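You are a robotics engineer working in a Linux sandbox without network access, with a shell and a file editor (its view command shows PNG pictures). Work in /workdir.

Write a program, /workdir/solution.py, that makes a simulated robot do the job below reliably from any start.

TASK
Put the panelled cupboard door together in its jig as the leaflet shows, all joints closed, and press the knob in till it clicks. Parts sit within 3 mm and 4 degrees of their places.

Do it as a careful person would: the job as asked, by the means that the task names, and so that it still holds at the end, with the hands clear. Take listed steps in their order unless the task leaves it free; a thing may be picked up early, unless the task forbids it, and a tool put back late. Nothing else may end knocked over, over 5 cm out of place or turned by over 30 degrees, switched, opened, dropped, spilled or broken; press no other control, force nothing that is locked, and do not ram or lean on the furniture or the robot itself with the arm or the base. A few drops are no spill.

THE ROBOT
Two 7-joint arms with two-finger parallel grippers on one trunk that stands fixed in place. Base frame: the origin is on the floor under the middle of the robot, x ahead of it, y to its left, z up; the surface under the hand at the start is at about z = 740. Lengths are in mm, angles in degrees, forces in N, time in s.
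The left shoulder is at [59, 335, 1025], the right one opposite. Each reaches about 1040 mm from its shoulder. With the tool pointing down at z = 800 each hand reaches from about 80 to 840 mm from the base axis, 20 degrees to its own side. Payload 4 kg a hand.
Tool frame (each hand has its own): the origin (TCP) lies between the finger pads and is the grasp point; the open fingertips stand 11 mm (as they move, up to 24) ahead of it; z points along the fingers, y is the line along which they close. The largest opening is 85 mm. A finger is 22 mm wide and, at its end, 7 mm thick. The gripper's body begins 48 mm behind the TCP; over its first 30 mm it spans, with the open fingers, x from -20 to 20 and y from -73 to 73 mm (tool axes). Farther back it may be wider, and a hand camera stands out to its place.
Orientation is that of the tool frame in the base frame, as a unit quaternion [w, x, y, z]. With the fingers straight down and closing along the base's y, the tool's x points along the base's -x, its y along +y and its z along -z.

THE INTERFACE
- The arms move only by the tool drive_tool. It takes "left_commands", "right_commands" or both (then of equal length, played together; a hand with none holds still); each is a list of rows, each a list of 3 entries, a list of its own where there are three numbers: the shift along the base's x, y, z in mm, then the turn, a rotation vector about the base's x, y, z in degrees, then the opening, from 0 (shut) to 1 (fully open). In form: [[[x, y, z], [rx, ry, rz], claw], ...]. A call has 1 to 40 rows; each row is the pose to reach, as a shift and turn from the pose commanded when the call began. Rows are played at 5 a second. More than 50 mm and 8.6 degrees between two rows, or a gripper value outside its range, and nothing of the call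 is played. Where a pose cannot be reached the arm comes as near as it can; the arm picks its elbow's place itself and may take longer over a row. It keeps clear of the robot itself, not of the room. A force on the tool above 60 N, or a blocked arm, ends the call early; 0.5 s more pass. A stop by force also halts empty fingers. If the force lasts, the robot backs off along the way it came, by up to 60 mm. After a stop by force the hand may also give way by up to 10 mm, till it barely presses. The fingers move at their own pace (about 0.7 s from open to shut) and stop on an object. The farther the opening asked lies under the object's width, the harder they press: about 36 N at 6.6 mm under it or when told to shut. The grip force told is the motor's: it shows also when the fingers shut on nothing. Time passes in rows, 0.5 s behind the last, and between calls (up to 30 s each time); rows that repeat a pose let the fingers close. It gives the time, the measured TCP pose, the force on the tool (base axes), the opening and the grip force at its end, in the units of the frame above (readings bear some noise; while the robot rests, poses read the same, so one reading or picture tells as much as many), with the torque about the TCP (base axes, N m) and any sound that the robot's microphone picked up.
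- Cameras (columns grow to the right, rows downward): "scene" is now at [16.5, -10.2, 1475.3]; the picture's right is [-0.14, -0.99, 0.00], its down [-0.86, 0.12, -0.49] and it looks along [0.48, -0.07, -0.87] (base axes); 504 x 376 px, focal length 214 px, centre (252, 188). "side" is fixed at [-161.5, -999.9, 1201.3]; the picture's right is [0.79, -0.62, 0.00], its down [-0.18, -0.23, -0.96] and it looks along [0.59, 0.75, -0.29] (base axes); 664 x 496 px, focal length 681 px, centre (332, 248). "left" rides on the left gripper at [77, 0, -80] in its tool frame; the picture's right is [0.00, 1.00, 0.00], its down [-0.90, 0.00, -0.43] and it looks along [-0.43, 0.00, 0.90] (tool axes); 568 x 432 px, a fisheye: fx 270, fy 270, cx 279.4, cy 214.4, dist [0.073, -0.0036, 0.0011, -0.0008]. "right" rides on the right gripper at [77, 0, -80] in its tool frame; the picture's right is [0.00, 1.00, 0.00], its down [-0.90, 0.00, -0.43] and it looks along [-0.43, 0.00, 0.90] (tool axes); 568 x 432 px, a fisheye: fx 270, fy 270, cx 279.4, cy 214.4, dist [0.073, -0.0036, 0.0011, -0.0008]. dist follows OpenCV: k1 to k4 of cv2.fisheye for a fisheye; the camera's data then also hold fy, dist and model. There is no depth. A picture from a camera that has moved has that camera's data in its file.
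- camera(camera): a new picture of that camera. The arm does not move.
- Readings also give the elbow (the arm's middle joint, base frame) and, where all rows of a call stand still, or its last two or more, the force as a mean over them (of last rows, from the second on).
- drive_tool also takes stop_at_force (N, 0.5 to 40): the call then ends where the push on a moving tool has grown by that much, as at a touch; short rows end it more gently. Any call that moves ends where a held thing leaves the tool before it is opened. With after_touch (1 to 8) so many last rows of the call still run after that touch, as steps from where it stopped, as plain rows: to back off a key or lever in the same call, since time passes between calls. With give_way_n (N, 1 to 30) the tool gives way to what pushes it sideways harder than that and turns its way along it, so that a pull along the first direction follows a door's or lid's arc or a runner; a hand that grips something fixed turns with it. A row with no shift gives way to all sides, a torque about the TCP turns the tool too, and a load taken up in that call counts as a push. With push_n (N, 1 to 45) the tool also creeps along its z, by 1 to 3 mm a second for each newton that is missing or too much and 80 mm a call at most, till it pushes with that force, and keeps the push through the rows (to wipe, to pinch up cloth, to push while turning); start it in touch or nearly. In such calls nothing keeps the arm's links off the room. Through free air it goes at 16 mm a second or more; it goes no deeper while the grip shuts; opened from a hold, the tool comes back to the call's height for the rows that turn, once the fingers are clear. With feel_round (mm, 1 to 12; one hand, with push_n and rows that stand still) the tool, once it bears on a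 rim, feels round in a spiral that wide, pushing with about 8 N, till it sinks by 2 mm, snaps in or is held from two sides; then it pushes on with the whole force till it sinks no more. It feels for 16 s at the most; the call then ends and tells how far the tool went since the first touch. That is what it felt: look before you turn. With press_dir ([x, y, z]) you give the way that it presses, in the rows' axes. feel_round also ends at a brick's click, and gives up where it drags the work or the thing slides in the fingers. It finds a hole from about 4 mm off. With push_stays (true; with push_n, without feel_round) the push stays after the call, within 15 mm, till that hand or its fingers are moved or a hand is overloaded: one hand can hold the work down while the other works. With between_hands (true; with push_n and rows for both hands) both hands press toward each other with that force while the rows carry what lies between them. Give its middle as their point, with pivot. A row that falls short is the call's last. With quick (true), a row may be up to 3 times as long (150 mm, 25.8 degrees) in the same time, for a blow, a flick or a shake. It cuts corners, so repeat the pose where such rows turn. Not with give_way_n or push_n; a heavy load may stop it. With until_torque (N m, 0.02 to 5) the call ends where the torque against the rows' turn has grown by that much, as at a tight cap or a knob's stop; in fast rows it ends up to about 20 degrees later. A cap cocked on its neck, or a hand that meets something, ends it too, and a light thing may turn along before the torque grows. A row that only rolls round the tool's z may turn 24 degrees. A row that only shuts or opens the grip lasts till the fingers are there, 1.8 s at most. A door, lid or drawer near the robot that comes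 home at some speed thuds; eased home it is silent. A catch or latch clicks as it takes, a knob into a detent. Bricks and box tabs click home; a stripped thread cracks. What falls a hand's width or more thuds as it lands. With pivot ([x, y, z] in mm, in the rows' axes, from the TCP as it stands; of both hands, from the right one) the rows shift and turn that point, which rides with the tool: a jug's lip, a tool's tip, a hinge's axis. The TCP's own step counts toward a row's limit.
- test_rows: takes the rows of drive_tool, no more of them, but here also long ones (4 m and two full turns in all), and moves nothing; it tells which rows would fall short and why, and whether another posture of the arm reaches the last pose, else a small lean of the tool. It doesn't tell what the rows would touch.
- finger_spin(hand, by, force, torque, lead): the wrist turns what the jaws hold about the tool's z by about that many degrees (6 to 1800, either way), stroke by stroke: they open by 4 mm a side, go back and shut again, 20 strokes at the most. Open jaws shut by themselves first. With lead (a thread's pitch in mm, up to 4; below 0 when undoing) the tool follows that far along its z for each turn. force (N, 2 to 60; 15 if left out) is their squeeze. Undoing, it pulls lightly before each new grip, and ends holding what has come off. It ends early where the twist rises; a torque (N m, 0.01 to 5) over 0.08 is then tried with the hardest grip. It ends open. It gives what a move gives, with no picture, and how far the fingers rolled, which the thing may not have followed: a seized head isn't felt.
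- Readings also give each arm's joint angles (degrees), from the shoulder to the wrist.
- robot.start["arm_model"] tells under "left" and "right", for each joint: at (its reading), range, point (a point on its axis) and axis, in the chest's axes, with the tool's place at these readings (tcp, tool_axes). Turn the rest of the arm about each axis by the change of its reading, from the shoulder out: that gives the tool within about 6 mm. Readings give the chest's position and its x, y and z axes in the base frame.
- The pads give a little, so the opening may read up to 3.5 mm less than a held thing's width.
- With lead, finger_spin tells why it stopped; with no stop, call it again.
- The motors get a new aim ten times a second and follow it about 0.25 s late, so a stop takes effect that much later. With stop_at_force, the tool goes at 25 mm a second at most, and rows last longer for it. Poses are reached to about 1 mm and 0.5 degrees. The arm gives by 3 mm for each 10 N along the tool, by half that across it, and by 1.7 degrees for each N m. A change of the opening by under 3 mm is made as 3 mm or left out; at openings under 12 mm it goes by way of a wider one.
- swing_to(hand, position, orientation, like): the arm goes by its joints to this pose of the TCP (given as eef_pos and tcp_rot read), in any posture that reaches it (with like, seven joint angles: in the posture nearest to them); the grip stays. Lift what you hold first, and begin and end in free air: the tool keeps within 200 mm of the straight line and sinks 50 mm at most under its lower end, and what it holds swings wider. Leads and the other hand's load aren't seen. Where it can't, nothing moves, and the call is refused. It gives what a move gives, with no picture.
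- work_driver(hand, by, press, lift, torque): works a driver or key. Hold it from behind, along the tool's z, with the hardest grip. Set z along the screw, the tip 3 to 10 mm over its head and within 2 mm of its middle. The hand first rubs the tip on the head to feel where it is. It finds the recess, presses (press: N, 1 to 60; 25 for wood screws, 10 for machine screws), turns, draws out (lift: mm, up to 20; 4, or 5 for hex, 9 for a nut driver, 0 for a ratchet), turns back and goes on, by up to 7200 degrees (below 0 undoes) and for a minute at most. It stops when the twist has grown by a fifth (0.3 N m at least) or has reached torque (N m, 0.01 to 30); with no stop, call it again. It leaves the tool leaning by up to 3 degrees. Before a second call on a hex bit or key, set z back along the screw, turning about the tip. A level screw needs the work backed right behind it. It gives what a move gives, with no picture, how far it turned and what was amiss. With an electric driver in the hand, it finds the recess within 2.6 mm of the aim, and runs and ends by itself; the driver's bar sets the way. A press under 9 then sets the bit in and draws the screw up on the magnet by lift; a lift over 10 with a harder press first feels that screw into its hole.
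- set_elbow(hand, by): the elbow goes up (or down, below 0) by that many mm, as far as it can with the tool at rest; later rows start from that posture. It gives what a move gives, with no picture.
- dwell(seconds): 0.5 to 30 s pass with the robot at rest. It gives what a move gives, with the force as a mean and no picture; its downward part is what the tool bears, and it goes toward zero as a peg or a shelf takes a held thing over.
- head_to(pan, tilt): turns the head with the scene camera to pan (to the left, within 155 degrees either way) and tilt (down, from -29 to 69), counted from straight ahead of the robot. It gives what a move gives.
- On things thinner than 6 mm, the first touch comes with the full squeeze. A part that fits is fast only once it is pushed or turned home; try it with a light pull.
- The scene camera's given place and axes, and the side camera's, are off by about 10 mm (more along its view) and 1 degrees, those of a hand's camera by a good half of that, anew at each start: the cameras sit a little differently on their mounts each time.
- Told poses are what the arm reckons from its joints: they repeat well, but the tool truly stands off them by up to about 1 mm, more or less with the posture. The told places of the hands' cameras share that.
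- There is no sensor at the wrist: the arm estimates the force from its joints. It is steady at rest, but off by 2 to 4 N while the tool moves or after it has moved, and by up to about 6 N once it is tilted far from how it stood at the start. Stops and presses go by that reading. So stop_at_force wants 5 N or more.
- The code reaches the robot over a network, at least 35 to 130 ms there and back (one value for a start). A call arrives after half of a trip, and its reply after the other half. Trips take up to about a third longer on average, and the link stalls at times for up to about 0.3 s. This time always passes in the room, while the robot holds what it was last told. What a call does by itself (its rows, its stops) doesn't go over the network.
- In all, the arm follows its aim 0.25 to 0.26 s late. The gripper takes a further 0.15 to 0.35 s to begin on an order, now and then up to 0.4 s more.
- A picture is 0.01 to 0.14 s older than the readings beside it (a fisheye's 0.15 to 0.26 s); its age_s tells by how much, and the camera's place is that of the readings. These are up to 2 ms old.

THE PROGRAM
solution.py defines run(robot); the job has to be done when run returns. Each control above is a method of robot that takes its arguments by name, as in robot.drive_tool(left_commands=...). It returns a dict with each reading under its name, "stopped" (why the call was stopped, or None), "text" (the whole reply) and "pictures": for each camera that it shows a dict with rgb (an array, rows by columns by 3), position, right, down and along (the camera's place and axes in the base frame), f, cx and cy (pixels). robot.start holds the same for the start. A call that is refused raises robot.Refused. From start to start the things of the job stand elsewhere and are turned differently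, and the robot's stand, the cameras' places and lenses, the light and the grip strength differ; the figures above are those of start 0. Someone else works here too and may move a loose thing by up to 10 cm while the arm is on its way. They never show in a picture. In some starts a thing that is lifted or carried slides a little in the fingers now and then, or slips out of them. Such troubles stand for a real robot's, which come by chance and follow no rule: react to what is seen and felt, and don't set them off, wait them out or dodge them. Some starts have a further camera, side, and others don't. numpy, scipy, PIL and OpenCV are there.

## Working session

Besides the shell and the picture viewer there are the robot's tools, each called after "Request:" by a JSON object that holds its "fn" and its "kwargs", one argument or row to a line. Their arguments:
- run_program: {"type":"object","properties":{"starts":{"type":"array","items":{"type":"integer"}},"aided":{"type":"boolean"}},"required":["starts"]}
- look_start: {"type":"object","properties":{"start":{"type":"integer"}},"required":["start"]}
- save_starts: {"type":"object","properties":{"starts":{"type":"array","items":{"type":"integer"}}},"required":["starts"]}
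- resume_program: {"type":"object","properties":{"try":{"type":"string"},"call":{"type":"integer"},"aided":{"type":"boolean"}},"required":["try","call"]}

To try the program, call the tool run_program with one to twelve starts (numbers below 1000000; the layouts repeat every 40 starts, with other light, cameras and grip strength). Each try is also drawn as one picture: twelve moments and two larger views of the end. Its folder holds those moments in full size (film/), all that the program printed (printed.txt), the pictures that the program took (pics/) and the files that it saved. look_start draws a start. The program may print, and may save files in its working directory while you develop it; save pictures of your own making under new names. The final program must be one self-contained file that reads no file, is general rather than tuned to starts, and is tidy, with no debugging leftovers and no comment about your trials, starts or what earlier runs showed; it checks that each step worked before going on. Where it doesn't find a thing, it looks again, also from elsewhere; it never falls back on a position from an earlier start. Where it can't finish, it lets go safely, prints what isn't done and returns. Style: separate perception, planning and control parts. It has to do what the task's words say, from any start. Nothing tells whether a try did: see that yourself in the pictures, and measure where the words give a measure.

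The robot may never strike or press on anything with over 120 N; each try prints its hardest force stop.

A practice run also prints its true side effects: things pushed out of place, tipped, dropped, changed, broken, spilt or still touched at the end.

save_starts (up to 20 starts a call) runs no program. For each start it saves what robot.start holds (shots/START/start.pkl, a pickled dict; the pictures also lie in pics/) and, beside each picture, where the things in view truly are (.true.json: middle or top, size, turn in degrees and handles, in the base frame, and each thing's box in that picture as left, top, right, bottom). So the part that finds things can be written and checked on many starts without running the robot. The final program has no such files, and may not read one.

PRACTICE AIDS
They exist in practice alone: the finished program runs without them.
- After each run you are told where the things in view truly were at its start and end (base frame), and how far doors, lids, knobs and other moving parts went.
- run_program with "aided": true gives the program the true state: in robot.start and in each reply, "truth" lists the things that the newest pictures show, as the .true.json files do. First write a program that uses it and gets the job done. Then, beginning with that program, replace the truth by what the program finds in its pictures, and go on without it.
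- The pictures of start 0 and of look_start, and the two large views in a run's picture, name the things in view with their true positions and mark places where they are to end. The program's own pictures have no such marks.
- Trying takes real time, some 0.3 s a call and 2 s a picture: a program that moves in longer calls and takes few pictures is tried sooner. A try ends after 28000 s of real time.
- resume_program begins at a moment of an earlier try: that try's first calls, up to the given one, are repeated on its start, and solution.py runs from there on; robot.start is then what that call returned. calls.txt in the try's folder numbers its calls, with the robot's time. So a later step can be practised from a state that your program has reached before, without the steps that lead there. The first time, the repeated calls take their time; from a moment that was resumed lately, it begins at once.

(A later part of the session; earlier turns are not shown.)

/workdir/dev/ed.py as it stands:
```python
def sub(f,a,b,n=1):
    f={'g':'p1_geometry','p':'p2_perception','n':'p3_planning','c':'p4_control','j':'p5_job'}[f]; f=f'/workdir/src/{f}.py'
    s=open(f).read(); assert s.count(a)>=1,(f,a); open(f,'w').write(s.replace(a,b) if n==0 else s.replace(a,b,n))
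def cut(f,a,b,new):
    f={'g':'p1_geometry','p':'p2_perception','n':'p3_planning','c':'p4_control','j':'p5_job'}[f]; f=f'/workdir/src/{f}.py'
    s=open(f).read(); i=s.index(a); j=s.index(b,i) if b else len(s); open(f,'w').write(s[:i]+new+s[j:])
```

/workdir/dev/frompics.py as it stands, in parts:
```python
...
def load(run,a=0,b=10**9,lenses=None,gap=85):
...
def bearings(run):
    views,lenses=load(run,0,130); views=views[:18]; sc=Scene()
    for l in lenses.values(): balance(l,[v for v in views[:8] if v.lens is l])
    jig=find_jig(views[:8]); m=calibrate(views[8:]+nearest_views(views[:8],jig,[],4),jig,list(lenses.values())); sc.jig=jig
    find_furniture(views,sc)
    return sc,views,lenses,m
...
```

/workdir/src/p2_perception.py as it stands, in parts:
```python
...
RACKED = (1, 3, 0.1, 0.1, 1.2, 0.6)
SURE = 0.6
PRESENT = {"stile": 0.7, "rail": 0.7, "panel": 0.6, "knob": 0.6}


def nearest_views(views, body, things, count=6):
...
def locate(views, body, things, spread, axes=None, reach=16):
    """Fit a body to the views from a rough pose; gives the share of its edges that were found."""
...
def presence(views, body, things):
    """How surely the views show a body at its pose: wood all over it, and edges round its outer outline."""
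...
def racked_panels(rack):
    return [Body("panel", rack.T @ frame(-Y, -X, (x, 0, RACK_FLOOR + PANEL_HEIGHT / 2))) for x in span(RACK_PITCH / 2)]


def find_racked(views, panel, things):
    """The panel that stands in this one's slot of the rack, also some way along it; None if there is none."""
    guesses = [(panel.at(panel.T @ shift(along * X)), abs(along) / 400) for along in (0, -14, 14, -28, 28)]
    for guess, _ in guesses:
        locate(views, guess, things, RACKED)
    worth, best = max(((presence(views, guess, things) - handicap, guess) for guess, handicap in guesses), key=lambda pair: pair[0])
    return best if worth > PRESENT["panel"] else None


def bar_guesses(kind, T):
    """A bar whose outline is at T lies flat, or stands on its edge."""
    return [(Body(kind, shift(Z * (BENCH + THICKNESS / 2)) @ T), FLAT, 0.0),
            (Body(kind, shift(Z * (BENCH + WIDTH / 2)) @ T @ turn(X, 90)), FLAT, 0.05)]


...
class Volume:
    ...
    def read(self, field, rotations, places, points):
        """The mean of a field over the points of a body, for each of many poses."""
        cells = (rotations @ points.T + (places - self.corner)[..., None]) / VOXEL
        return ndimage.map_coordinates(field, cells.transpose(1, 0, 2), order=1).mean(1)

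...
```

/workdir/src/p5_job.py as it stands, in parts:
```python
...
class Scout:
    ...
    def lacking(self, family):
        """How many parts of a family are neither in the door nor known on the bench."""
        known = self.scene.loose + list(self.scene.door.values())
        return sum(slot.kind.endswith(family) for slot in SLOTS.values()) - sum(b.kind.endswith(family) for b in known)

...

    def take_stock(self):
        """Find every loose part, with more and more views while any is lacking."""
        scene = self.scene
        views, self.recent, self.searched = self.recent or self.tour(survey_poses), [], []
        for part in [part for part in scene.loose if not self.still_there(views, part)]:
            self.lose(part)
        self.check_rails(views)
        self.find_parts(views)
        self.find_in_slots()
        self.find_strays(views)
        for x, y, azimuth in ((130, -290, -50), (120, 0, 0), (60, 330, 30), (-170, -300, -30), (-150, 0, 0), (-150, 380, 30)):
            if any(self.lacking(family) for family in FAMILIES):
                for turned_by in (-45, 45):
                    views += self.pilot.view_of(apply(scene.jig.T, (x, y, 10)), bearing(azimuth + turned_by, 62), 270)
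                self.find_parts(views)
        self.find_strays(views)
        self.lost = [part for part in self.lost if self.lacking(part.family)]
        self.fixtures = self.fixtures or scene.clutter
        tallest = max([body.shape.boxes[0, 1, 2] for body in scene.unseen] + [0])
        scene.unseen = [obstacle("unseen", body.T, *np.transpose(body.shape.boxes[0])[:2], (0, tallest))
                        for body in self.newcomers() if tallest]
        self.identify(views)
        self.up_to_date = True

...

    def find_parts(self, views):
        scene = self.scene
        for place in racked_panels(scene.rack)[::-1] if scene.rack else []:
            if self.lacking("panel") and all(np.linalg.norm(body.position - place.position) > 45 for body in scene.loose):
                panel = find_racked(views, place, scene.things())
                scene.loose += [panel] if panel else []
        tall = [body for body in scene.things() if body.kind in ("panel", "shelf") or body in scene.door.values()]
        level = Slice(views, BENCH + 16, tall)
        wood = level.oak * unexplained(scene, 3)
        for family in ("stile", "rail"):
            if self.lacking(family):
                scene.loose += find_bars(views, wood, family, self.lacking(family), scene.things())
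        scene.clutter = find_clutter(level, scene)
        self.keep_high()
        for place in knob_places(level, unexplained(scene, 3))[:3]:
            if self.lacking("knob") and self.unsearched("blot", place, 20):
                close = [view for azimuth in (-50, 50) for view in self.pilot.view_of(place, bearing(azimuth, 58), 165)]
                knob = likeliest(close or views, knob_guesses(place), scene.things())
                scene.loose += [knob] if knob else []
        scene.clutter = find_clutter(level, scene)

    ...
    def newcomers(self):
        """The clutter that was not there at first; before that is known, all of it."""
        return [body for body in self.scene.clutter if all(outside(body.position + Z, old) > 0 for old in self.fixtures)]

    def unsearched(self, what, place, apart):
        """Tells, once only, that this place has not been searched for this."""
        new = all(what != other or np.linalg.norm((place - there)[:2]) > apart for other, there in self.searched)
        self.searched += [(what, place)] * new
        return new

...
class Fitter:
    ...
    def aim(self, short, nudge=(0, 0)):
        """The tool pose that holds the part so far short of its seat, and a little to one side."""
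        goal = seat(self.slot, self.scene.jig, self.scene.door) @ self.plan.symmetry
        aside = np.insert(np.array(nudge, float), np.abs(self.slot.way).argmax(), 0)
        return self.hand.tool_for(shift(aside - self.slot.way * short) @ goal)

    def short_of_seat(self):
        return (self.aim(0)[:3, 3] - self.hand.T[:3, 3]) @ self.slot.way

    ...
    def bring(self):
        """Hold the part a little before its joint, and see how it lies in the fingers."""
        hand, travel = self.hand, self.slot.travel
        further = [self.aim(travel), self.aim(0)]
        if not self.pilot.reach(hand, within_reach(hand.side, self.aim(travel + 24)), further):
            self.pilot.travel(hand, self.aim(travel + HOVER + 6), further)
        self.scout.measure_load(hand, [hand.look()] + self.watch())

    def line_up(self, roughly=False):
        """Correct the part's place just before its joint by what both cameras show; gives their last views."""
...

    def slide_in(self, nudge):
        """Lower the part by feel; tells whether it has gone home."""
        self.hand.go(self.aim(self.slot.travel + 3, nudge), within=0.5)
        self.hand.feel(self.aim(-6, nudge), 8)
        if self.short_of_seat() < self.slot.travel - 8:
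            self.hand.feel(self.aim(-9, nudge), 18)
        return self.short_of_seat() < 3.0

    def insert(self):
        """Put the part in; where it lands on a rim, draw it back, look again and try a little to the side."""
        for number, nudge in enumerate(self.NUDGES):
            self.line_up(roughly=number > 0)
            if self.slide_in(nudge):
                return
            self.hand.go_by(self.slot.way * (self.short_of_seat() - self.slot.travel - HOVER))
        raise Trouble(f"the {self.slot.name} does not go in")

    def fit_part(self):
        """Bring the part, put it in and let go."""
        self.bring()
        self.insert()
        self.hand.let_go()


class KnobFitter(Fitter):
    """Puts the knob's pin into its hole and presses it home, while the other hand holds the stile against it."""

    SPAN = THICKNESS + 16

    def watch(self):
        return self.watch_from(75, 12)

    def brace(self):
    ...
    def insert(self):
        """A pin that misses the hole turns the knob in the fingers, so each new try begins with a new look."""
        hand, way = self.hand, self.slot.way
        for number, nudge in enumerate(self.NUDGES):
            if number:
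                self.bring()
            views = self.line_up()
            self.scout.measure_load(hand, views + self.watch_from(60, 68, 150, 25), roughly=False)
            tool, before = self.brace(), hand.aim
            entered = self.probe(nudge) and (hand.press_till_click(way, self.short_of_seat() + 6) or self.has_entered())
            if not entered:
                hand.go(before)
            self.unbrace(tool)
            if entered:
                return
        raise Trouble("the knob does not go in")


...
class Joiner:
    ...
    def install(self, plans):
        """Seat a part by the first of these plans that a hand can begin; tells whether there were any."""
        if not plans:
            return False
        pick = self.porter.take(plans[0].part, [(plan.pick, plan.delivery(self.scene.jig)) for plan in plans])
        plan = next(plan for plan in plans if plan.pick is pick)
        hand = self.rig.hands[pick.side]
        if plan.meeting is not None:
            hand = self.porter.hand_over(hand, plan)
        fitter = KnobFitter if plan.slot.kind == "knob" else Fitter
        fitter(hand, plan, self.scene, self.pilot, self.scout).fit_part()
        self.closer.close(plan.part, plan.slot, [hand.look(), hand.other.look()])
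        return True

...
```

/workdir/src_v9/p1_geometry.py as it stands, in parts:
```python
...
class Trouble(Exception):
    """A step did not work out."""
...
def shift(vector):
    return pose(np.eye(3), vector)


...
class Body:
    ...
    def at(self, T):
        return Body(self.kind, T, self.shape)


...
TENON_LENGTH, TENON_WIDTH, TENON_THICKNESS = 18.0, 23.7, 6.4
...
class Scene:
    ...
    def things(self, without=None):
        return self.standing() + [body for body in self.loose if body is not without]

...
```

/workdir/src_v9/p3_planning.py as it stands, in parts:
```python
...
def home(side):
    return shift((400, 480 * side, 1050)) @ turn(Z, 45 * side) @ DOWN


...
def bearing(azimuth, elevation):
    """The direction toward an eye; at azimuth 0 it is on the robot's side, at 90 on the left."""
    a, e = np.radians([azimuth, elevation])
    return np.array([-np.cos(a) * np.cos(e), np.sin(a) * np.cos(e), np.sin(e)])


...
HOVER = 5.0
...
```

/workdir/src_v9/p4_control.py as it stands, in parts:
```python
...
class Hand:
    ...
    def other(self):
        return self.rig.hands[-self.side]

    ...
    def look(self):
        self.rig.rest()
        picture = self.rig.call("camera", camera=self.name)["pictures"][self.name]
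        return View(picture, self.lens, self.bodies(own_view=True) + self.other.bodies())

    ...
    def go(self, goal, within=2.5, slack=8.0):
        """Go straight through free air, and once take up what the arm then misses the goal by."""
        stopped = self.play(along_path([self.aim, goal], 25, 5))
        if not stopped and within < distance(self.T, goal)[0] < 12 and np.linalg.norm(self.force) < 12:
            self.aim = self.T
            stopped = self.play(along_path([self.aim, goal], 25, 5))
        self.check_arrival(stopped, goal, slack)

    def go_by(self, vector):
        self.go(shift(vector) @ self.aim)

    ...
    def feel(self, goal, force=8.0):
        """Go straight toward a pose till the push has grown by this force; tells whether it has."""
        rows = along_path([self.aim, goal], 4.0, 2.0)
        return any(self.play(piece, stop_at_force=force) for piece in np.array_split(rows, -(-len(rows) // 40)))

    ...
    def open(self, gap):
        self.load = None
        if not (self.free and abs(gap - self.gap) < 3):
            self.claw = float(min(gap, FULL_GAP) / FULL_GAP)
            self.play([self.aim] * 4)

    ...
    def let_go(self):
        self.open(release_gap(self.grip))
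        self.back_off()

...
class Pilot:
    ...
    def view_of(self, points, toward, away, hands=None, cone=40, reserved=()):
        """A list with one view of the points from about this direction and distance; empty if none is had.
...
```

```bash
cd /workdir; cat > /tmp/e.py <<'E'
exec(open('/workdir/dev/ed.py').read())
cut('j','    def slide_in(self, nudge):','class KnobFitter','''    def slide_in(self, nudge):
        """Lower the part by feel, firmly once it is past all that it could land on; gives how short of its seat it stops."""
        self.hand.go(self.aim(self.slot.travel + 3, nudge), within=0.5)
        self.hand.feel(self.aim(-6, nudge), 8)
        if self.short_of_seat() < self.slot.travel - 8 - TENON_LENGTH * (self.slot.kind == "panel"):
            self.hand.feel(self.aim(-9, nudge), 18)
        return self.short_of_seat()

    def insert(self):
        """Put the part in; where it lands on a rim, draw it back, look again and try a little to the side.

        Tells whether it was felt to go home: a panel that twice stops deep in its grooves is left there.
        """
        for number, nudge in enumerate(self.NUDGES):
            self.line_up(roughly=number > 0)
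            short = self.slide_in(nudge)
            if short < 3 or short < 50 and number and self.slot.kind == "panel":
                return short < 3
            self.hand.go_by(self.slot.way * (short - self.slot.travel - HOVER))
        raise Trouble(f"the {self.slot.name} does not go in")

    def fit_part(self):
        """Bring the part, put it in and let go; tells whether it was felt to go home."""
        self.bring()
        seated = self.insert()
        self.hand.let_go()
        return seated


''')
sub('j','''            if entered:
                return
        raise Trouble("the knob does not go in")''','''            if entered:
                return True
        raise Trouble("the knob does not go in")''')
sub('j','''        fitter(hand, plan, self.scene, self.pilot, self.scout).fit_part()
        self.closer.close(plan.part, plan.slot, [hand.look(), hand.other.look()])''','''        seated = fitter(hand, plan, self.scene, self.pilot, self.scout).fit_part()
        self.closer.close(plan.part, plan.slot, [hand.look(), hand.other.look()] if seated else [])''')
# rack slots
sub('j','''    def take_stock(self):
''','''    def vacant_slots(self):
        """While a panel is lacking, one for each slot of the rack in which none is known."""
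        panels = racked_panels(self.scene.rack)[::-1] if self.scene.rack and self.lacking("panel") else []
        return [panel for panel in panels if all(np.linalg.norm(body.position - panel.position) > 45 for body in self.scene.loose)]

    def take_stock(self):
''')
sub('j','''                        for body in self.newcomers() if tallest]
''','''                        for body in self.newcomers() if tallest] + self.vacant_slots()
''')
sub('j','''        for place in racked_panels(scene.rack)[::-1] if scene.rack else []:
            if self.lacking("panel") and all(np.linalg.norm(body.position - place.position) > 45 for body in scene.loose):
                panel = find_racked(views, place, scene.things())
                scene.loose += [panel] if panel else []
''','''        self.search_rack(views)
''')
sub('j','''    def find_parts(self, views):
''','''    def search_rack(self, views):
        """Find the panels in the rack; a slot that shows one only faintly gets a closer look."""
        scene = self.scene
        for place in self.vacant_slots():
            if self.lacking("panel"):
                panel, worth = fit_racked(views, place, scene.things())
                least = PRESENT["panel"]
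                if FAINT < worth <= least and self.unsearched("slot", place.position, 20):
                    close = [view for azimuth in (-40, 0, 40) for view in self.pilot.view_of(place.position, bearing(azimuth, 40), 220)]
                    panel, worth = fit_racked(close + views, place, scene.things())
                    least -= 0.1
                scene.loose += [panel] * (worth > least)

    def find_parts(self, views):
''')
cut('p','def find_racked(views, panel, things):','def bar_guesses','''def fit_racked(views, panel, things):
    """The likeliest panel in this one's slot of the rack, also some way along it, and how surely the views show it."""
    guesses = [(panel.at(panel.T @ shift(along * X)), abs(along) / 400) for along in (0, -14, 14, -28, 28)]
    for guess, _ in guesses:
        locate(views, guess, things, RACKED)
    return max(((guess, presence(views, guess, things) - handicap) for guess, handicap in guesses), key=lambda pair: pair[1])


''')
sub('p','''PRESENT = {"stile": 0.7, "rail": 0.7, "panel": 0.6, "knob": 0.6}
''','''PRESENT = {"stile": 0.7, "rail": 0.7, "panel": 0.6, "knob": 0.6}
FAINT = 0.25
''')
E
python /tmp/e.py; python dev/build.py; grep -n "find_racked" src/*.py dev/*.py; sed -n 436,443p src/p2_perception.py; grep -n " camera " runs/036_start214/calls.txt | awk '{printf "%s ", $1}' | sed 's/[0-9]*://g'; echo; grep -n "passed its limit\|71 N" runs/036_start214/calls.txt | cut -c1-120; grep -h "presence panel" runs/03[45]*/log.txt runs/029*/log.txt | awk '{print $NF}' | sort -n | uniq -c | tr '\n' ';'
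```

```text
3112 lines

FLAT = on_bench(3, 2.5)
RACKED = (1, 3, 0.1, 0.1, 1.2, 0.6)
SURE = 0.6
PRESENT = {"stile": 0.7, "rail": 0.7, "panel": 0.6, "knob": 0.6}
FAINT = 0.25



      6 0.30;     12 0.31;     10 0.32;     12 0.33;     12 0.34;      5 0.35;      6 0.36;     14 0.37;     19 0.38;     10 0.39;      8 0.40;      5 0.41;      4 0.42;      6 0.43;      7 0.44;     10 0.45;     16 0.46;     13 0.47;     13 0.48;     11 0.49;     12 0.50;     11 0.51;      8 0.52;     17 0.53;      5 0.54;     15 0.55;      8 0.56;     16 0.57;     14 0.58;      7 0.59;     14 0.60;     12 0.61;      6 0.62;      2 0.63;      9 0.64;      6 0.65;      4 0.66;      7 0.67;     10 0.68;      4 0.69;      5 0.70;      3 0.71;     11 0.72;      7 0.73;     16 0.74;     22 0.75;     19 0.76;     12 0.77;     20 0.78;     14 0.79;     17 0.80;     17 0.81;      7 0.82;      7 0.83;     11 0.84;     20 0.85;     14 0.86;     34 0.87;     22 0.88;     29 0.89;     19 0.90;     43 0.91;     39 0.92;     47 0.93;     91 0.94;     73 0.95;     65 0.96;     46 0.97;     34 0.98;     17 0.99;
```

```bash
cd /workdir; head -3 runs/036_start214/calls.txt | cut -c1-200; awk '$4=="camera"{printf "%s ", $1}' runs/036_start214/calls.txt; echo; cat > /tmp/f3.py <<'E'
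import sys
exec(open('/workdir/dev/frompics.py').read())
run=sys.argv[1]; wins=eval(sys.argv[2])
sc,views,lenses,m=bearings(run); print(run,m,sc.rack.position)
allv,_=load(run,0,10**9,lenses)
for a,b in wins:
  vs=[v for v in allv if a<=v.n<=b]
  sc.loose=[]; out=[]
  for place in racked_panels(sc.rack)[::-1]:
    p,w=fit_racked(vs,place,sc.things()); out.append('%.2f (%+.0f)'%(w,(p.position-place.position)[1])); sc.loose+=[p]*(w>0.6)
  print((a,b),len(vs),out,flush=True)
E
grep -n "stop\|limit" runs/036_start214/calls.txt | head -5 | cut -c1-160
```

```text
1 3.1 s swing_to
2 6.1 s swing_to
3 7.2 s dwell
4 7 10 13 17 20 23 26 29 35 40 43 49 53 59 65 68 73 81 84 87 91 95 103 106 114 123 128 136 139 142 148 155 165 170 173 181 187 192 197 200 207 215 227 233 242 245 249 254 273 276 279 282 286 289 292 295 300 307 314 321 329 332 341 346 349 358 366 373 386 397 402 408 413 422 429 435 440 448 452 459 469 476 477 488 496 499 500 508 509 518 534 541 561 564 567 570 574 577 580 583 588 596 601 604 613 621 628 641 652 657 663 668 677 684 690 695 703 712 726 735 746 753 756 757 765 766 774 785 795 798 799 806 807 812 830 837 850 865 873 876 879 882 886 889 892 895 898 908 913 916 922 925 931 937 942 952 960 967 974 988 997 1004 1009 1018 1025 1032 1037 1045 1050 1058 1064 1067 1077 1083 1094 1108 1116 1119 1122 1125 1129 1132 1135 1138 1141 1147 1150 1153 1159 1167 1174 1181 1192 1197 1202 1207 1216 1223 1230 1235 1243 1250 1261 1267 1270 1271 1279 1280 1296 1299 1302 1305 1309 1312 1315 1318 1324 1335 1342 1347 1352 1360 1368 1371 1374 1380 1383 1389 1395 1403 1413 1418 1423 1427 1430 1435 1443 1450 1457 1470 1479 1486 1491 1500 1507 1514 1519 1527 1534 1545 1549 1552 1553 1561 1562 1574 1577 1580 1583 1588 1591 1594 1597 1602 1612 1619 1624 1629 1637 1646 1649 1652 1658 1666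 1673 1681 1693 1698 1704 1709 1718 1725 1732 1737 1745 1748 1751 1754 1757 1761 1764 1767 1770 1775 1785 1793 1798 1803 1811 1820 1823 1826 1832 1835 1841 1844 1847 1855 1863 1870 1877 1890 1899 1906 1911 1920 1927 1934 1939 1947 1950 1953 1956 1959 1963 1966 1969 1972 1977 1986 1994 2000 2005 2013 2021 2024 2027 2033 2041 2048 2055 2066 2071 2077 2082 2091 2098 2105 2110 2118 2121 2124 2127 2130 2134 2137 2140 2143 2149 2158 2165 2170 2175 2183 2192 2195 2198 2204 2212 2219 2226 2237 2242 2248 2253 2262 2269 2276 2281 2289 2292 2295 2298 2301 2305 2308 2311 2314 2320 2330 2337 2342 2347 2355 2364 2367 2370 2376 2379 2385 2391 2399 2409 2417 2424 2431 2444 2453 2460 2465 2474 2481 2488 2493 2501 
```

```bash
cd /workdir; nproc; (timeout 500 python /tmp/f3.py 036_start214 "[(0,68),(0,130),(273,295),(561,583),(873,895)]" > /tmp/a.txt 2>&1 &  timeout 500 python /tmp/f3.py 036_start214 "[(1116,1138),(1296,1318),(1296,1435),(1574,1597),(1574,1740),(1745,1767),(1745,1945)]" > /tmp/b.txt 2>&1; wait); cat /tmp/a.txt /tmp/b.txt; for r in 232 229 238; do awk '$4=="camera"{printf "%s ", $1}' runs/036_start$r/calls.txt; echo; echo; done
```

```text
2
036_start214 0.9137438241392866 [ 697.89 -264.41  740.  ]
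(0, 68) 17 ['0.85 (+1)', '0.46 (+1)']
(0, 130) 28 ['0.69 (-1)', '0.62 (-1)']
(273, 295) 8 ['0.76 (+1)', '0.44 (+1)']
(561, 583) 8 ['0.73 (+1)', '0.57 (+1)']
(873, 895) 8 ['0.72 (+1)', '0.51 (+21)']
036_start214 0.9137438241392866 [ 697.89 -264.41  740.  ]
(1116, 1138) 8 ['0.59 (+1)', '0.41 (+27)']
(1296, 1318) 8 ['0.65 (+1)', '0.44 (+27)']
(1296, 1435) 28 ['0.57 (-0)', '0.45 (+26)']
(1574, 1597) 8 ['0.04 (-2)', '0.45 (+27)']
(1574, 1740) 29 ['0.18 (+13)', '0.49 (+27)']
(1745, 1767) 8 ['0.10 (-31)', '0.51 (+28)']
(1745, 1945) 35 ['0.23 (+0)', '0.45 (+27)']
4 7 10 13 17 20 23 26 29 33 36 41 45 50 53 61 70 78 88 95 98 104 115 124 125 135 139 142 143 150 151 164 177 185 188 189 197 198 207 226 229 232 235 240 243 246 249 254 267 274 277 278 286 287 301 315 323 326 327 335 336 344 358 365 368 369 376 377 384 399 405 408 409 417 418 421 422 430 431 439 440 448 449 457 458 465 466 486 489 492 495 499 502 505 508 526 546 549 552 555 560 563 566 569 575 586 605 608 611 614 618 621 624 627 632 644 655 662 663 674 679 682 683 690 691 700 719 726 736 743 746 747 754 786 787 794 800 

4 7 10 13 17 20 23 26 29 33 36 41 45 50 53 58 66 69 78 82 89 95 101 106 116 124 125 136 140 143 144 151 152 160 161 172 187 195 210 218 221 222 230 231 241 260 267 270 271 279 280 287 304 309 312 313 320 321 333 344 350 353 354 362 363 366 367 375 376 379 380 389 390 393 394 397 398 414 417 420 423 428 431 434 437 441 448 454 462 469 476 483 496 501 508 516 523 529 536 549 557 562 572 579 586 597 608 618 625 632 639 645 648 653 658 664 667 673 676 679 683 686 689 696 722 728 731 734 737 741 744 747 750 753 758 761 764 767 770 775 780 787 796 806 814 826 831 836 840 844 848 851 858 861 866 874 877 880 885 888 894 901 910 916 922 930 936 942 952 955 958 961 964 967 970 974 977 980 988 993 998 1006 1020 1027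 1030 1031 1038 1039 1050 1063 1066 1069 1072 1077 1080 1083 1086 1093 1100 1107 1114 1119 1127 1134 1139 1147 1154 1160 1167 1172 1181 1189 1197 1204 1211 1220 1226 1233 1240 1243 1253 1257 1263 1271 1276 1286 1289 1294 1302 1305 1308 1311 1315 1318 1321 1324 1327 1330 1333 1339 1352 1359 1362 1363 1371 1372 1382 1385 1388 1391 1395 1398 1401 1404 1409 1415 1422 1434 1447 1453 1456 1457 1460 1461 1469 1470 1485 1496 1504 1505 1516 1522 1525 1526 1533 1534 1545 1561 1568 1571 1572 1579 1580 1591 1608 1615 1616 1627 1634 1637 1638 1646 1647 1652 1666 1674 1677 1678 1681 1682 1689 1720 1721 1728 1734 

4 7 10 13 17 20 23 26 29 33 36 41 45 50 53 59 66 72 78 86 92 95 101 112 119 120 131 135 138 139 147 148 157 170 175 178 179 187 188 198 213 216 219 222 227 230 233 236 241 253 259 262 263 270 271 277 296 303 306 307 315 316 327 337 344 347 348 355 356 364 381 387 390 391 398 399 410 428 431 434 437 442 445 448 451 456 464 473 482 483 494 498 501 502 509 510 522 537 544 554 561 564 565 574 607 608 615 622 
```

```bash
cd /workdir; sed -n '/^class Edges/,/^class Free/p' src/p2_perception.py; sed -n '/^def warmth/,/^def /p' src/p2_perception.py
```

```text
class Edges:
    """The visible edge points of one body in one view, and how the picture changes across them."""

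    STEP = 0.5

    def __init__(self, view, colours, body, scene, reach):
        shape, to_camera = body.shape, inv(view.T)
        sight = unit(apply(inv(body.T), view.T[:3, 3]) - shape.points)
        facing = np.sort([(shape.left * sight).sum(1), (shape.right * sight).sum(1)], axis=0)
        outline = facing[0] < 0
        pick = np.flatnonzero((facing[1] > 0) & (outline | shape.creases & (facing[0] > 0.12)))
        outward = unit(shape.left + shape.right)
        probes = apply(body.T, shape.points[pick] + 0.15 * outward[pick])
        pick = pick[view.sees(probes, [b for b in scene if b is not body] + [body], body)]
        self.points, self.outline = apply(body.T, shape.points[pick]), outline[pick]
        self.local = apply(to_camera, self.points)
        self.rotation = to_camera[:3, :3]
        self.pixels = view.pixels(self.local)
        slope = np.stack([view.pixels(self.local + 0.1 * axis) - self.pixels for axis in np.eye(3)], -1) / 0.1
        turned_axes = (self.rotation @ body.T[:3, :3]).T
        tangents = np.einsum("nij,nj->ni", slope, shape.tangents[pick] @ turned_axes)
        self.weight = np.clip(np.linalg.norm(tangents, axis=1) / 1.2, 0.05, 1)
        tangents = unit(tangents)
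        normals = tangents[:, ::-1] * (1, -1)
        away = np.einsum("nij,nj->ni", slope, outward[pick] @ turned_axes)
        self.normals = normals * np.where((normals * away).sum(1) < 0, -1, 1)[:, None]
        self.gradient = np.einsum("ni,nij->nj", self.normals, slope)
        self.offsets = np.arange(-reach, reach + 0.01, self.STEP)
        self.strength = np.zeros((0, len(self.offsets)))
        if len(pick):
            self.measure(colours, tangents, PALE if body.kind == "panel" else 1.0)

    def measure(self, colours, tangents, full_warmth):
        offsets = np.r_[self.offsets[0] - self.STEP, self.offsets, self.offsets[-1] + self.STEP]
        places = (self.pixels[:, None, None] + offsets[None, :, None, None] * self.normals[:, None, None]
                  + np.arange(-2, 3)[None, None, :, None] * tangents[:, None, None])
        rgb = lookup(colours, places).mean(2)
        grey, tint, warm = rgb.mean(-1), rgb[..., 0] - rgb[..., 2], np.minimum(warmth(rgb) / full_warmth, 1)
        change = np.hypot(grey[:, 2:] - grey[:, :-2], tint[:, 2:] - tint[:, :-2])
        self.strength = change / (ndimage.uniform_filter1d(grey, 9, axis=1)[:, 1:-1] + 25)
        self.leaves_wood = (warm[:, :-2] - warm[:, 2:]) * self.outline[:, None]

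    def by_body(self, free):
        """Pixels that each point moves along its normal for each of the body's six freedoms."""
        gradient = self.gradient @ self.rotation @ free.axes[:3, :3]
        arm = apply(inv(free.axes), self.points) - free.value[:3]
        return np.hstack([gradient, np.radians(np.cross(arm, gradient))])

    def by_camera(self):
        return -np.hstack([self.gradient, np.radians(np.cross(self.local, self.gradient))])

    def evidence(self):
        """How much each place along each normal looks like the edge that is sought."""
        return np.minimum(self.strength / 0.10, 1) + np.clip(self.leaves_wood / 0.25, -0.7, 1)

    def peaks(self):
        """Sub-pixel places and strengths of the edges along each normal."""
        before, here, after = self.strength[:, :-2], self.strength[:, 1:-1], self.strength[:, 2:]
        is_peak = (here > before) & (here >= after) & (here > 0.022) & (self.leaves_wood[:, 1:-1] > -0.12)
        places = self.offsets[1:-1] + self.STEP * 0.5 * (before - after) / np.minimum(before - 2 * here + after, -1e-9)
        return np.where(is_peak, places, 99.0), np.where(is_peak, np.minimum(here / 0.08, 1.5), 0.0)


def say(slopes, weights, spread):
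    """Each edge point's share in fixing a pose; the few that alone fix some freedom count most."""
    scaled = slopes * spread
    leverage = weights * np.einsum("ni,ij,nj->n", scaled, np.linalg.inv(scaled.T @ (scaled * weights[:, None]) + np.eye(6)), scaled)
    return 0.6 * leverage / (leverage.sum() + 1e-9) + 0.4 * weights / (weights.sum() + 1e-9)


def best_move(edge_sets, slopes, spread, reach):
    """Search widely for the motion that lays the most edge points on edges of the pictures."""
    slopes = np.concatenate(slopes)
    if len(slopes) < 8:
        return np.zeros(6)
    shares = say(slopes, np.concatenate([e.weight for e in edge_sets]), spread)
    drawn = np.searchsorted(np.cumsum(shares), np.linspace(0.001, 0.999, 500))
    evidence, slopes = np.concatenate([e.evidence() for e in edge_sets]).astype(np.float32)[drawn], slopes[drawn]
    rows, random = np.arange(len(slopes)), np.random.default_rng(0)
    best = np.zeros((1, 6))
    for scale, blur in ((1.0, 2.0), (0.4, 1.4), (0.16, 0.9), (0.06, 0.5)):
        soft = np.pad(ndimage.gaussian_filter1d(evidence, blur / Edges.STEP, axis=1), ((0, 0), (1, 1)))
        tried = np.repeat(best, 2400 // len(best), axis=0)
        tried = np.concatenate([best, tried + random.normal(size=tried.shape) * spread * scale])
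        columns = np.clip(np.rint((tried @ slopes.T + reach) / Edges.STEP) + 1, 0, soft.shape[1] - 1)
        score = soft[rows, columns.astype(int)].mean(1) * (1 - 0.008 * ((tried / spread) ** 2).sum(1))
        best = tried[np.argsort(-score)[:24]]
    return best[0]


def search(views, free, scene, reach=16, scale=1.0):
    """Bring a body from a rough pose near enough for a fit."""
    sets = [Edges(view, view.colours(), body, scene, reach) for view in views for body in free.bodies]
    sets = [e for e in sets if len(e.points)]
    if sets:
        free.set(free.value + best_move(sets, [e.by_body(free) for e in sets], free.spread * scale, reach))


def search_camera(view, bodies, scene, spread, reach=16):
    """Move a view's camera so that the bodies lie on their edges."""
    sets = [e for e in (Edges(view, view.colours(), body, scene, reach) for body in bodies) if len(e.points)]
    if sets:
        view.offset = view.offset + best_move(sets, [e.by_camera() for e in sets], np.array(spread), reach)


ARM_SPREAD = np.array([0.5, 0.5, 0.5, 0.12, 0.12, 0.12])
MOUNT_SPREAD = np.array([6.0, 6.0, 9.0, 1.0, 1.0, 1.0])


def fit(views, frees, scene, lenses=(), windows=(2.5, 1.5, 1.0)):
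    """Adjust bodies, camera places and perhaps camera mounts till models and pictures agree.

    Each free body learns the number of its edge points, the share of them that found an edge
    (plainly as match, by their say as proof), and the likely error of its pose.
    """
    spreads = np.concatenate([f.spread for f in frees] + [ARM_SPREAD] * len(views) + [MOUNT_SPREAD] * len(lenses))
    colours = [view.colours() for view in views]
    for window in windows:
        slopes, places, strengths, weights, owners, scales = [], [], [], [], [], []
        for v, view in enumerate(views):
            for f, free in enumerate(frees):
                for body in free.bodies:
                    edges = Edges(view, colours[v], body, scene, np.ceil(2 * window + 1))
                    if not len(edges.points):
                        continue
                    slope = np.zeros((len(edges.points), len(spreads) // 6, 6))
                    slope[:, f], slope[:, len(frees) + v] = edges.by_body(free), edges.by_camera()
                    if view.lens in lenses:
                        slope[:, len(frees) + len(views) + lenses.index(view.lens)] = edges.by_camera()
                    place, strength = edges.peaks()
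                    slopes.append(slope.reshape(len(slope), -1))
                    places.append(place)
                    strengths.append(strength)
                    weights.append(edges.weight * np.where(edges.outline, 1.0, 0.5))
                    owners.append(np.full(len(slope), f))
                    scales.append(np.linalg.norm(edges.gradient, axis=1))
        if not slopes:
            return
        slopes, places, strengths, weights, owners, scales = map(
            np.concatenate, (slopes, places, strengths, weights, owners, scales))
        values = np.concatenate([f.value for f in frees] + [v.offset for v in views] + [c.mount for c in lenses])
        change, rows = np.zeros(len(values)), np.arange(len(slopes))
        for width in window * np.array([1.0, 0.8, 0.6, 0.5, 0.4]):
            misses = places - (slopes @ change)[:, None]
            chosen = (strengths / (1 + (misses / width) ** 2) ** 2).argmax(1)
            miss = misses[rows, chosen]
            trust = weights * np.minimum(strengths[rows, chosen], 1) / (1 + (miss / width) ** 2) ** 2 / 0.6 ** 2
            stiffness = slopes.T @ (slopes * trust[:, None]) + np.diag(spreads ** -2)
            change += np.linalg.solve(stiffness, slopes.T @ (trust * miss) - (values + change) / spreads ** 2)
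        values = (values + change).reshape(-1, 6)
        errors = np.sqrt(np.diag(np.linalg.inv(stiffness))).reshape(-1, 6)
        for f, free in enumerate(frees):
            free.set(values[f])
            mine = owners == f
            free.count, free.error = int(mine.sum()), errors[f]
            found = (np.abs(miss) < np.maximum(0.9, 0.6 * scales))[mine]
            free.match = float(found @ weights[mine] / (weights[mine].sum() + 1e-9))
            free.proof = float(found @ say(slopes[mine, 6 * f:6 * f + 6], weights[mine], free.spread))
        for view, value in zip(views, values[len(frees):]):
            view.offset = value
        for lens, value in zip(lenses, values[len(frees) + len(views):]):
            lens.mount = value


def refit(views, free, others, scene, scale=1.0):
    """Fit a body from where it is thought to be, then after a wide search, which has to prove clearly better."""
    fit(views, [free] + others, scene)
    proof, value = free.proof, free.value
    search(views, free, scene, 24, scale)
    fit(views, [free] + others, scene)
    if free.proof < proof + 0.04:
        free.set(value)
        fit(views, [free] + others, scene, windows=(1.5, 1.0))


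def register(views, free, others, scene):
    """A fit may have taken a neighbouring edge: fit anew from camera places found by search, and keep the better."""
    def agreement():
        return free.match + sum(f.match * f.count for f in others) / max(sum(f.count for f in others), 1)

    frees = [free] + others
    before, offsets, values = agreement(), [view.offset for view in views], [f.value for f in frees]
    for view in views:
        search_camera(view, [body for f in others for body in f.bodies], scene, 1.5 * ARM_SPREAD, 7)
    search(views, free, scene, 7, np.minimum(1, (0.8, 0.8, 0.8, 0.3, 0.3, 0.3) / free.spread))
    fit(views, frees, scene, windows=(1.5, 1.0))
    if agreement() < before + 0.03:
        for view, offset in zip(views, offsets):
            view.offset = offset
        for f, value in zip(frees, values):
            f.set(value)
        fit(views, frees, scene, windows=(1.0,))


SLIDES = ([shift(15 * turn(Y, angle)[:3, 2]) for angle in range(0, 360, 45)]
          + [shift(28 * turn(Y, angle)[:3, 2]) for angle in (-35, 0, 35)] + [turn(Y, angle) for angle in (-24, -12, 12, 24)])


def far_slide(views, part, tool, spread, sliding, things):
    """The best fit of a held part among the poses to which it may have slid a long way between the pads."""
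    frees = [Free(part.at(tool @ slide @ inv(tool) @ part.T), spread, tool) for slide in SLIDES]
    for free in frees:
        search(views, free, things, 24, sliding)
        fit(views, [free], things)
    return max(frees, key=lambda free: free.match + free.proof)


# ---- Finding things on the bench ---------------------------------------------

CELL = 2.0
MAP_X, MAP_Y = np.arange(230, 1010, CELL), np.arange(-680, 640, CELL)


def level_points(height):
    xs, ys = np.meshgrid(MAP_X, MAP_Y, indexing="ij")
    return np.stack([xs, ys, np.full(xs.shape, float(height))], -1)


def level_colours(view, height, bodies=()):
    """The picture laid on a level plane, and where it shows that plane."""
    points = level_points(height)
    coarse = points[::4, ::4]
    seen = view.sees(coarse.reshape(-1, 3), bodies).reshape(coarse.shape[:2])
    seen = ndimage.binary_erosion(seen, border_value=1).repeat(4, 0).repeat(4, 1)[:len(MAP_X), :len(MAP_Y)]
    steep = np.linalg.norm(points[..., :2] - view.T[:2, 3], axis=-1) < 1.9 * (view.T[2, 3] - height)
    return lookup(view.colours(0.8), view.project(points)), seen & steep


def balance(lens, views):
    """Set a camera's gains so that the bench, which fills most of its pictures, comes out grey."""
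    samples = []
    for view in views:
        rgb, seen = level_colours(view, BENCH)
        samples.append(rgb[seen & (np.abs(MAP_Y) < 330) & (np.abs(MAP_X - 600) < 220)[:, None]])
    samples = np.concatenate(samples)
    cast = np.median(samples / (samples.mean(1, keepdims=True) + 1), axis=0)
    lens.gains = (lens.gains * cast.mean() / cast).astype(np.float32)


class Slice:
    """What all views agree on at one height: wood shows only where it truly fills that level."""

    def __init__(self, views, height, bodies=()):
        layers = [level_colours(view, height, bodies) for view in views]
        rgb, seen = (np.array(part) for part in zip(*layers))
        self.seen = seen.any(0)
        warm = np.where(seen, warmth(rgb), 2.0)
        self.warm = np.where(self.seen, warm.min(0), 0).astype(np.float32)
        self.rgb = (rgb * seen[..., None]).sum(0) / np.maximum(seen.sum(0), 1)[..., None]
        hue = redness(self.rgb)
        self.oak = (self.warm * np.clip((0.20 - np.abs(hue - 0.46)) / 0.05, 0, 1)).astype(np.float32)
        self.walnut = (self.warm * np.clip((hue - 0.58) / 0.05, 0, 1)).astype(np.float32)


def stencil(rectangles, rim, yaw):
    """A kernel that scores 1 where the rectangles (xs, ys) are filled and their rim is empty."""
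    size = int((max(np.hypot(np.abs(xs).max(), np.abs(ys).max()) for xs, ys in rectangles) + rim) / CELL) + 2
    grid = np.stack(np.meshgrid(*[np.arange(-size, size + 1) * CELL] * 2, indexing="ij"), -1)
    local = grid @ turn(Z, yaw)[:2, :2]
    beyond = np.min([np.maximum(np.abs(local[..., 0] - np.mean(xs)) - np.ptp(xs) / 2,
                                np.abs(local[..., 1] - np.mean(ys)) - np.ptp(ys) / 2) for xs, ys in rectangles], 0)
    inner = np.clip(-beyond / CELL, 0, 1)
    outer = np.clip(beyond / CELL - 0.5, 0, 1) * (beyond < rim)
    return (inner / inner.sum() - outer / outer.sum()).astype(np.float32)


def best_matches(image, rectangles, yaws, count=1, rim=12.0, apart=25.0, least=0.4):
    """The places on a map that fit an outline best, as (score, pose on the floor)."""
    scores = np.array([cv2.filter2D(image, -1, stencil(rectangles, rim, yaw), borderType=cv2.BORDER_CONSTANT)
                       for yaw in yaws])
    best, found, places = scores.max(0), [], level_points(0)
    while len(found) < count and best.max() > least:
        cell = np.unravel_index(best.argmax(), best.shape)
        T = shift(places[cell]) @ turn(Z, yaws[scores[(slice(None), *cell)].argmax()])
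< truncated lines 275-329 >
    free = Free(body, spread, axes)
    if reach:
        search(views, free, things, reach)
    fit(views, [free], things)
    return free.match if free.count > 20 else 0.0


def looseness(part):
    """How far a part may be from where it was last seen, by the way it rests."""
    if part.kind == "knob":
        return 2, 2, 0.3, 2, 2, 5
    if np.abs(part.T[2, :3]).max() < 0.999:
        return (2,) * 6
    return RACKED if part.kind == "panel" and abs(part.T[2, 2]) < 0.5 else FLAT


def presence(views, body, things):
    """How surely the views show a body at its pose: wood all over it, and edges round its outer outline."""
    others, filled, rimmed = [thing for thing in things if thing is not body], [], []
    for view in nearest_views(views, body, things):
        colours, eye = view.colours(), view.T[:3, 3]
        edges = Edges(view, colours, body, things, 4)
        inner = apply(body.T, body.shape.core)
        inner = inner[view.sees(inner, others)]
        if len(edges.points) and len(inner):
            outer = edges.outline & ~hidden(3 * edges.points - 2 * eye, eye, body, -0.7)
            slack = np.maximum(1.3, 1.1 * np.linalg.norm(edges.gradient, axis=1))
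            rimmed.append(np.column_stack([np.abs(edges.peaks()[0]).min(1) < slack, edges.weight])[outer])
            pixels = view.project(inner)
            warm = warmth(lookup(colours, pixels)) > 0.12
            filled.append(warm[warm | ~view.burnt(pixels)])
    if not filled:
        return 0.0
    (found, weights), filled = np.concatenate(rimmed).T, np.concatenate(filled)
    return float(found @ weights / (weights.sum() + 3) * (filled.sum() / (len(filled) + 1e-9)) ** 3)


def likeliest(views, guesses, things, least=SURE):
    """Of several (body, spread, handicap) guesses, the body that fits best, if any does."""
    scored = [(locate(views, body, things, spread), handicap, body) for body, spread, handicap in guesses]
    scored = [(match - handicap, body) for match, handicap, body in scored if match > least]
    return max(scored, key=lambda pair: pair[0])[1] if scored else None


def find_furniture(views, scene):
    """Find the shelf behind the jig and the rack beside it."""
    shelf = Body("shelf", scene.jig.T @ shift((210, 30, 0)))
    locate(views, shelf, [scene.jig], on_bench(10, 1))
    scene.furniture = [shelf, obstacle("wall", shelf.T, (125, 210), span(900), (0, 900))]
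    level = Slice(views, BENCH + RACK_TOP - 4)
    guesses = best_matches(level.oak, outline(SHAPES["rack"])[:1], np.arange(-20, 21, 5.0), count=3, least=0.3)
    for _, T in guesses:
        rack = Body("rack", shift(Z * BENCH) @ T)
        if locate(views, rack, scene.standing() + racked_panels(rack), on_bench(5, 2.5)) > SURE:
            scene.rack = rack
            return


def racked_panels(rack):
    return [Body("panel", rack.T @ frame(-Y, -X, (x, 0, RACK_FLOOR + PANEL_HEIGHT / 2))) for x in span(RACK_PITCH / 2)]


def fit_racked(views, panel, things):
    """The likeliest panel in this one's slot of the rack, also some way along it, and how surely the views show it."""
    guesses = [(panel.at(panel.T @ shift(along * X)), abs(along) / 400) for along in (0, -14, 14, -28, 28)]
    for guess, _ in guesses:
        locate(views, guess, things, RACKED)
    return max(((guess, presence(views, guess, things) - handicap) for guess, handicap in guesses), key=lambda pair: pair[1])


def bar_guesses(kind, T):
    """A bar whose outline is at T lies flat, or stands on its edge."""
    return [(Body(kind, shift(Z * (BENCH + THICKNESS / 2)) @ T), FLAT, 0.0),
            (Body(kind, shift(Z * (BENCH + WIDTH / 2)) @ T @ turn(X, 90)), FLAT, 0.05)]


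def find_bars(views, image, kind, count, things):
    """Up to so many stiles or rails on a map of wood; what is found is wiped off the map."""
    found, shape = [], outline(SHAPES[kind])
    for _, T in best_matches(image, shape, np.arange(0, 180, 3.0), count + 2, apart=8, least=0.45):
        if len(found) == count:
            break
        bar = likeliest(views, bar_guesses(kind, T), things + found, 0.78)
        if bar:
            found.append(bar)
            image[footprint(bar.T if abs(bar.T[2, 2]) > 0.7 else T, shape, 5)] = 0
    return found


KNOB_LYING = shift(Z * (BENCH + 14)) @ turn(Y, 14)


def knob_guesses(place):
    """A knob whose blot is at this place has its pin to some side, on the bench or on a ledge, or stands on its head."""
    centre = shift(np.r_[place[:2], 0])
    guesses = [(Body("knob", centre @ turn(Z, yaw) @ shift(-5 * X) @ KNOB_LYING @ turn(Y, -rise)), (3, 3, 1.5, 7, 7, 16), rise / 600)
               for yaw in range(0, 360, 45) for rise in (0, 28)]
    return guesses + [(Body("knob", centre @ shift(Z * (BENCH - HEAD_BACK)) @ turn(Y, -90)), (3, 3, 1, 3, 3, 1), 0.0)]


def blots(mask, least, most=np.inf):
    """The map's cells of each connected patch whose area lies between the bounds."""
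    labels, count = ndimage.label(ndimage.binary_opening(mask))
    patches = [labels == k + 1 for k in range(count)]
    return sorted((p for p in patches if least < p.sum() * CELL ** 2 < most), key=np.sum, reverse=True)


def knob_places(level, unexplained):
    patches = blots((level.warm > 0.35) & unexplained, 160, 1500)
    patches = [p for p in patches if level.walnut[p].mean() > 0.5 * level.warm[p].mean()]
    return [level_points(BENCH + 12)[patch].mean(0) for patch in patches]


def unexplained(scene, margin):
    """The part of the map, before the shelf's back, that no known thing covers."""
    free = np.broadcast_to((MAP_X < scene.jig.position[0] + 260)[:, None], (len(MAP_X), len(MAP_Y))).copy()
    for body in scene.things():
        for low, high in body.shape.boxes[body.kind == "jig":]:
            corners = apply(body.T, list(itertools.product(*zip(low, high))))
            if corners[:, 2].min() < BENCH + 30:
                free &= ~footprint(*floor_rectangle(corners), margin)
    return free


def floor_rectangle(points):
    """The smallest rectangle on the floor under the points, as a pose and an outline."""
    centre, size, angle = cv2.minAreaRect(points[:, :2].astype(np.float32))
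    return shift((*centre, 0)) @ turn(Z, angle), [(span(size[0] / 2), span(size[1] / 2))]


def find_clutter(level, scene):
    """Boxes round everything coloured on the bench that is not a known thing."""
    clutter = []
    for patch in blots((level.warm > 0.3) & unexplained(scene, 9), 300):
        T, [(xs, ys)] = floor_rectangle(level_points(0)[patch])
        solids = [block(span(xs[1] + 1), span(ys[1] + 1), (0, 24))]
        if min(xs[1], ys[1]) > 40:
            solids.append(block(span(xs[1] - 12), span(ys[1] - 12), (0, 48)))
        clutter.append(Body("clutter", shift(Z * BENCH) @ T, Shape(solids, has_edges=False)))
    return clutter


# ---- Finding a part that lies anyhow -----------------------------------------

VOXEL = 3.0


def edge_distances(rgb):
    """For each pixel, how many pixels away the nearest edge is."""
    scale = 1000 / 8 / (cv2.blur(rgb.mean(-1), (5, 5))[..., None] + 25)
    dx, dy = ((cv2.Sobel(rgb, -1, *order) * scale).astype(np.int16) for order in ((1, 0), (0, 1)))
    return cv2.distanceTransform(255 - cv2.Canny(dx, dy, 14, 28, L2gradient=True), cv2.DIST_L2, 5)


class Volume:
    """The space over the bench about a place: where all views leave room for wood, and where they show edges."""

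    def __init__(self, views, place, radius, things, dark):
        counts = 3 * np.ceil(np.array([2 * radius, 2 * radius, 190]) / VOXEL / 3).astype(int)
        self.corner = np.r_[place[:2] - radius, BENCH - 1.5 * VOXEL]
        points = self.corner + VOXEL * np.moveaxis(np.indices(counts), 0, -1)
        witnesses, denials, edges = np.zeros((3, *counts), np.float32)
        for view in views:
            coarse, pixels, rgb = points[1::3, 1::3, 1::3], view.project(points), view.colours(0.9)
            seen = view.sees(coarse.reshape(-1, 3)).reshape(coarse.shape[:3])
            seen = ndimage.binary_erosion(seen, border_value=1)
            seen[seen] = view.sees(coarse[seen] + Z * VOXEL, things)
            seen = seen.repeat(3, 0).repeat(3, 1).repeat(3, 2)
            wood = warmth(rgb) * np.clip((redness(rgb) - 0.56) / 0.06, 0, 1) if dark else warmth(rgb)
            size = np.linalg.norm(points - view.T[:3, 3], axis=-1) / view.focal[0]
            witnesses += seen
            denials += seen * np.clip(1 - 3.5 * lookup(cv2.dilate(wood, None), pixels), 0, 1)
            edges += seen * np.exp(-(lookup(edge_distances(rgb), pixels) * size / 2.2) ** 2)
        depth = np.min([outside(points, body) for body in things] + [points[..., 2] - BENCH], 0)
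        self.room = np.where(depth < -1, -1, np.where(witnesses > 1, np.exp(-denials), 0.4)).astype(np.float32)
        self.fresh = (depth > 3) * (witnesses > 1) * ndimage.maximum_filter(self.room, 2)
        self.edges = self.fresh * (edges / (witnesses + 1)) ** 2

    def read(self, field, rotations, places, points):
        """The mean of a field over the points of a body, for each of many poses."""
        cells = (rotations @ points.T + (places - self.corner)[..., None]) / VOXEL
        return ndimage.map_coordinates(field, cells.transpose(1, 0, 2), order=1).mean(1)

    def poses(self, shape, count=8):
        """The poses at which a shape lies best in the wood and on the edges, as (score, pose)."""
        random = np.random.default_rng(0)
        rims = shape.points[random.permutation(len(shape.points))[:70]]
        inner = shape.core[:40]
        weights = (self.fresh * ndimage.gaussian_filter(self.edges, 5)).ravel().astype(float) + 1e-12
        cells = random.choice(len(weights), 200000, p=weights / weights.sum())
        places = self.corner + VOXEL * np.column_stack(np.unravel_index(cells, self.room.shape))
        rotations = Rotation.random(len(cells), random).as_matrix()
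        scores = self.read(self.room, rotations, places, inner[:16])
        for blur, step, kept in ((2.0, 8.0, 2500), (1.0, 4.0, 800), (0.4, 1.5, 250)):
            edges = ndimage.gaussian_filter(self.edges, blur) * (1 + blur) ** 1.5

            def score(rotations, places):
                return self.read(edges, rotations, places, rims) + 0.5 * self.read(self.room, rotations, places, inner)

            best = np.argsort(-scores)[:kept]
            rotations, places = rotations[best], places[best]
            scores = score(rotations, places)
            for _ in range(40):
                steps = random.normal(size=(kept, 6)) * step * random.uniform(0.1, 1, (kept, 1))
                tried = Rotation.from_rotvec(steps[:, 3:] * 1.6 / shape.radius).as_matrix() @ rotations, places + steps[:, :3]
                new = score(*tried)
                better = new > scores
                rotations[better], places[better], scores[better] = tried[0][better], tried[1][better], new[better]
        found = []
        for k in np.argsort(-scores):
            T = pose(rotations[k], places[k])
            if len(found) < count and all(outside(apply(T, rims), Body("part", other, shape)).max() > 5 for _, other in found):
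                found.append((float(scores[k]), T))
        return found


def outside(points, body):
    """How far the points lie outside a body's boxes; below zero they are within."""
    local = apply(inv(body.T), points)
    return np.min([np.maximum(low - local, local - high).max(-1) for low, high in body.shape.boxes], 0)


def find_stray(views, kind, place, things, fixtures):
    """A part of this kind near a place, however it lies or leans; None if none is made out."""
    shape = SHAPES[kind]
    views = nearest_views(views, Body(kind, shift(np.r_[place[:2], BENCH + 40])), things, 12)
    found = []
    for score, T in Volume(views, place, shape.radius + 85, things + fixtures, kind == "knob").poses(shape):
        part = Body(kind, T)
        for spread in (4.0, 2.0):
            locate(views, part, things, (spread,) * 3 + (80 * spread / shape.radius,) * 3, reach=24)
        worth = presence(views, part, things)
        apart = all(outside(apply(part.T, shape.core), body).min() > -3 for body in things)
        if apart and worth > PRESENT[kind]:
            found.append((worth + 0.3 * score, part))
    return max(found, key=lambda pair: pair[0])[1] if found else None


# ---- Telling the parts apart -------------------------------------------------

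def edge_face(bar, side, across):
    """Points on one of a bar's two long edges: stations along it by the given places across it."""
    reach = bar.shape.boxes[0, 1, 0] - 8
    grid = np.broadcast_arrays(np.linspace(-reach, reach, 24)[:, None], side * (WIDTH / 2 + 0.1), np.array(across)[None])
    return apply(bar.T, np.stack(grid, -1))


def groove_sign(views, bar, side, things):
    """Whether an edge is grooved (1) or plain (-1); 0 where no view shows it well enough."""
    across = np.arange(-8, 8.1, 0.5)
    points, depth, in_full_view = edge_face(bar, side, across), 0.0, False
    for view in views:
        pixels = view.project(points)
        along, over = unit(np.gradient(pixels[:, 16], axis=0)), pixels[:, -1] - pixels[:, 0]
        tall = np.abs(over[:, 0] * along[:, 1] - over[:, 1] * along[:, 0])
        good = (tall > 12) & view.sees(points[:, ::8].reshape(-1, 3), things, bar).reshape(len(points), -1).all(1)
        if good.sum() >= 6:
            shade = np.log(lookup(view.colours(0.4), pixels[good]).mean((0, 2)) + 6)
            depth = max(depth, groove_depth(across, shade))
            in_full_view |= bool(good.sum() >= 12 and tall[good].mean() > 15)
    return 1 if depth > 0.3 else -1 if in_full_view and depth < 0.18 else 0


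def groove_depth(across, shade):
    """How much darker the middle of an edge gets than the line between its lips."""
    lips = [shade[np.abs(across - place) <= 1].mean() for place in (-6, 6)]
    return float((np.interp(across, (-6, 6), lips) - shade)[np.abs(across) <= 3.5].max())


def hole_sign(views, stile, things):
    """Whether the stile, if it lies so, shows its hole (1), plainly does not (-1), or that is unseen (0)."""
    angles = np.radians(np.arange(0, 360, 45))
    circle = np.column_stack([np.cos(angles), np.sin(angles), 0 * angles])
    points = apply(stile.T, HOLE_PLACE + 0.2 * Z + np.concatenate([1.2 * circle, 7.5 * circle]))
    shades = []
    for view in views:
        sight = view.T[:3, 3] - points.mean(0)
        if unit(sight) @ stile.T[:3, 2] > 0.5 and np.linalg.norm(sight) < 400 and view.sees(points, things, stile).all():
            grey = lookup(view.colours(0.4), view.project(points)).mean(1)
            shades.append(grey[:8].mean() / np.median(grey[8:]))
    return 0 if not shades else 1 if np.median(shades) < 0.75 else -1
def warmth(rgb):
    """0 on the grey bench, 1 on any wood."""
    return np.clip(((rgb[..., 0] - rgb[..., 2]) / (rgb.sum(-1) + 24) - 0.04) / 0.11, 0, 1)


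PALE = 0.4  # the warmth of ash in full light


def redness(rgb):
```

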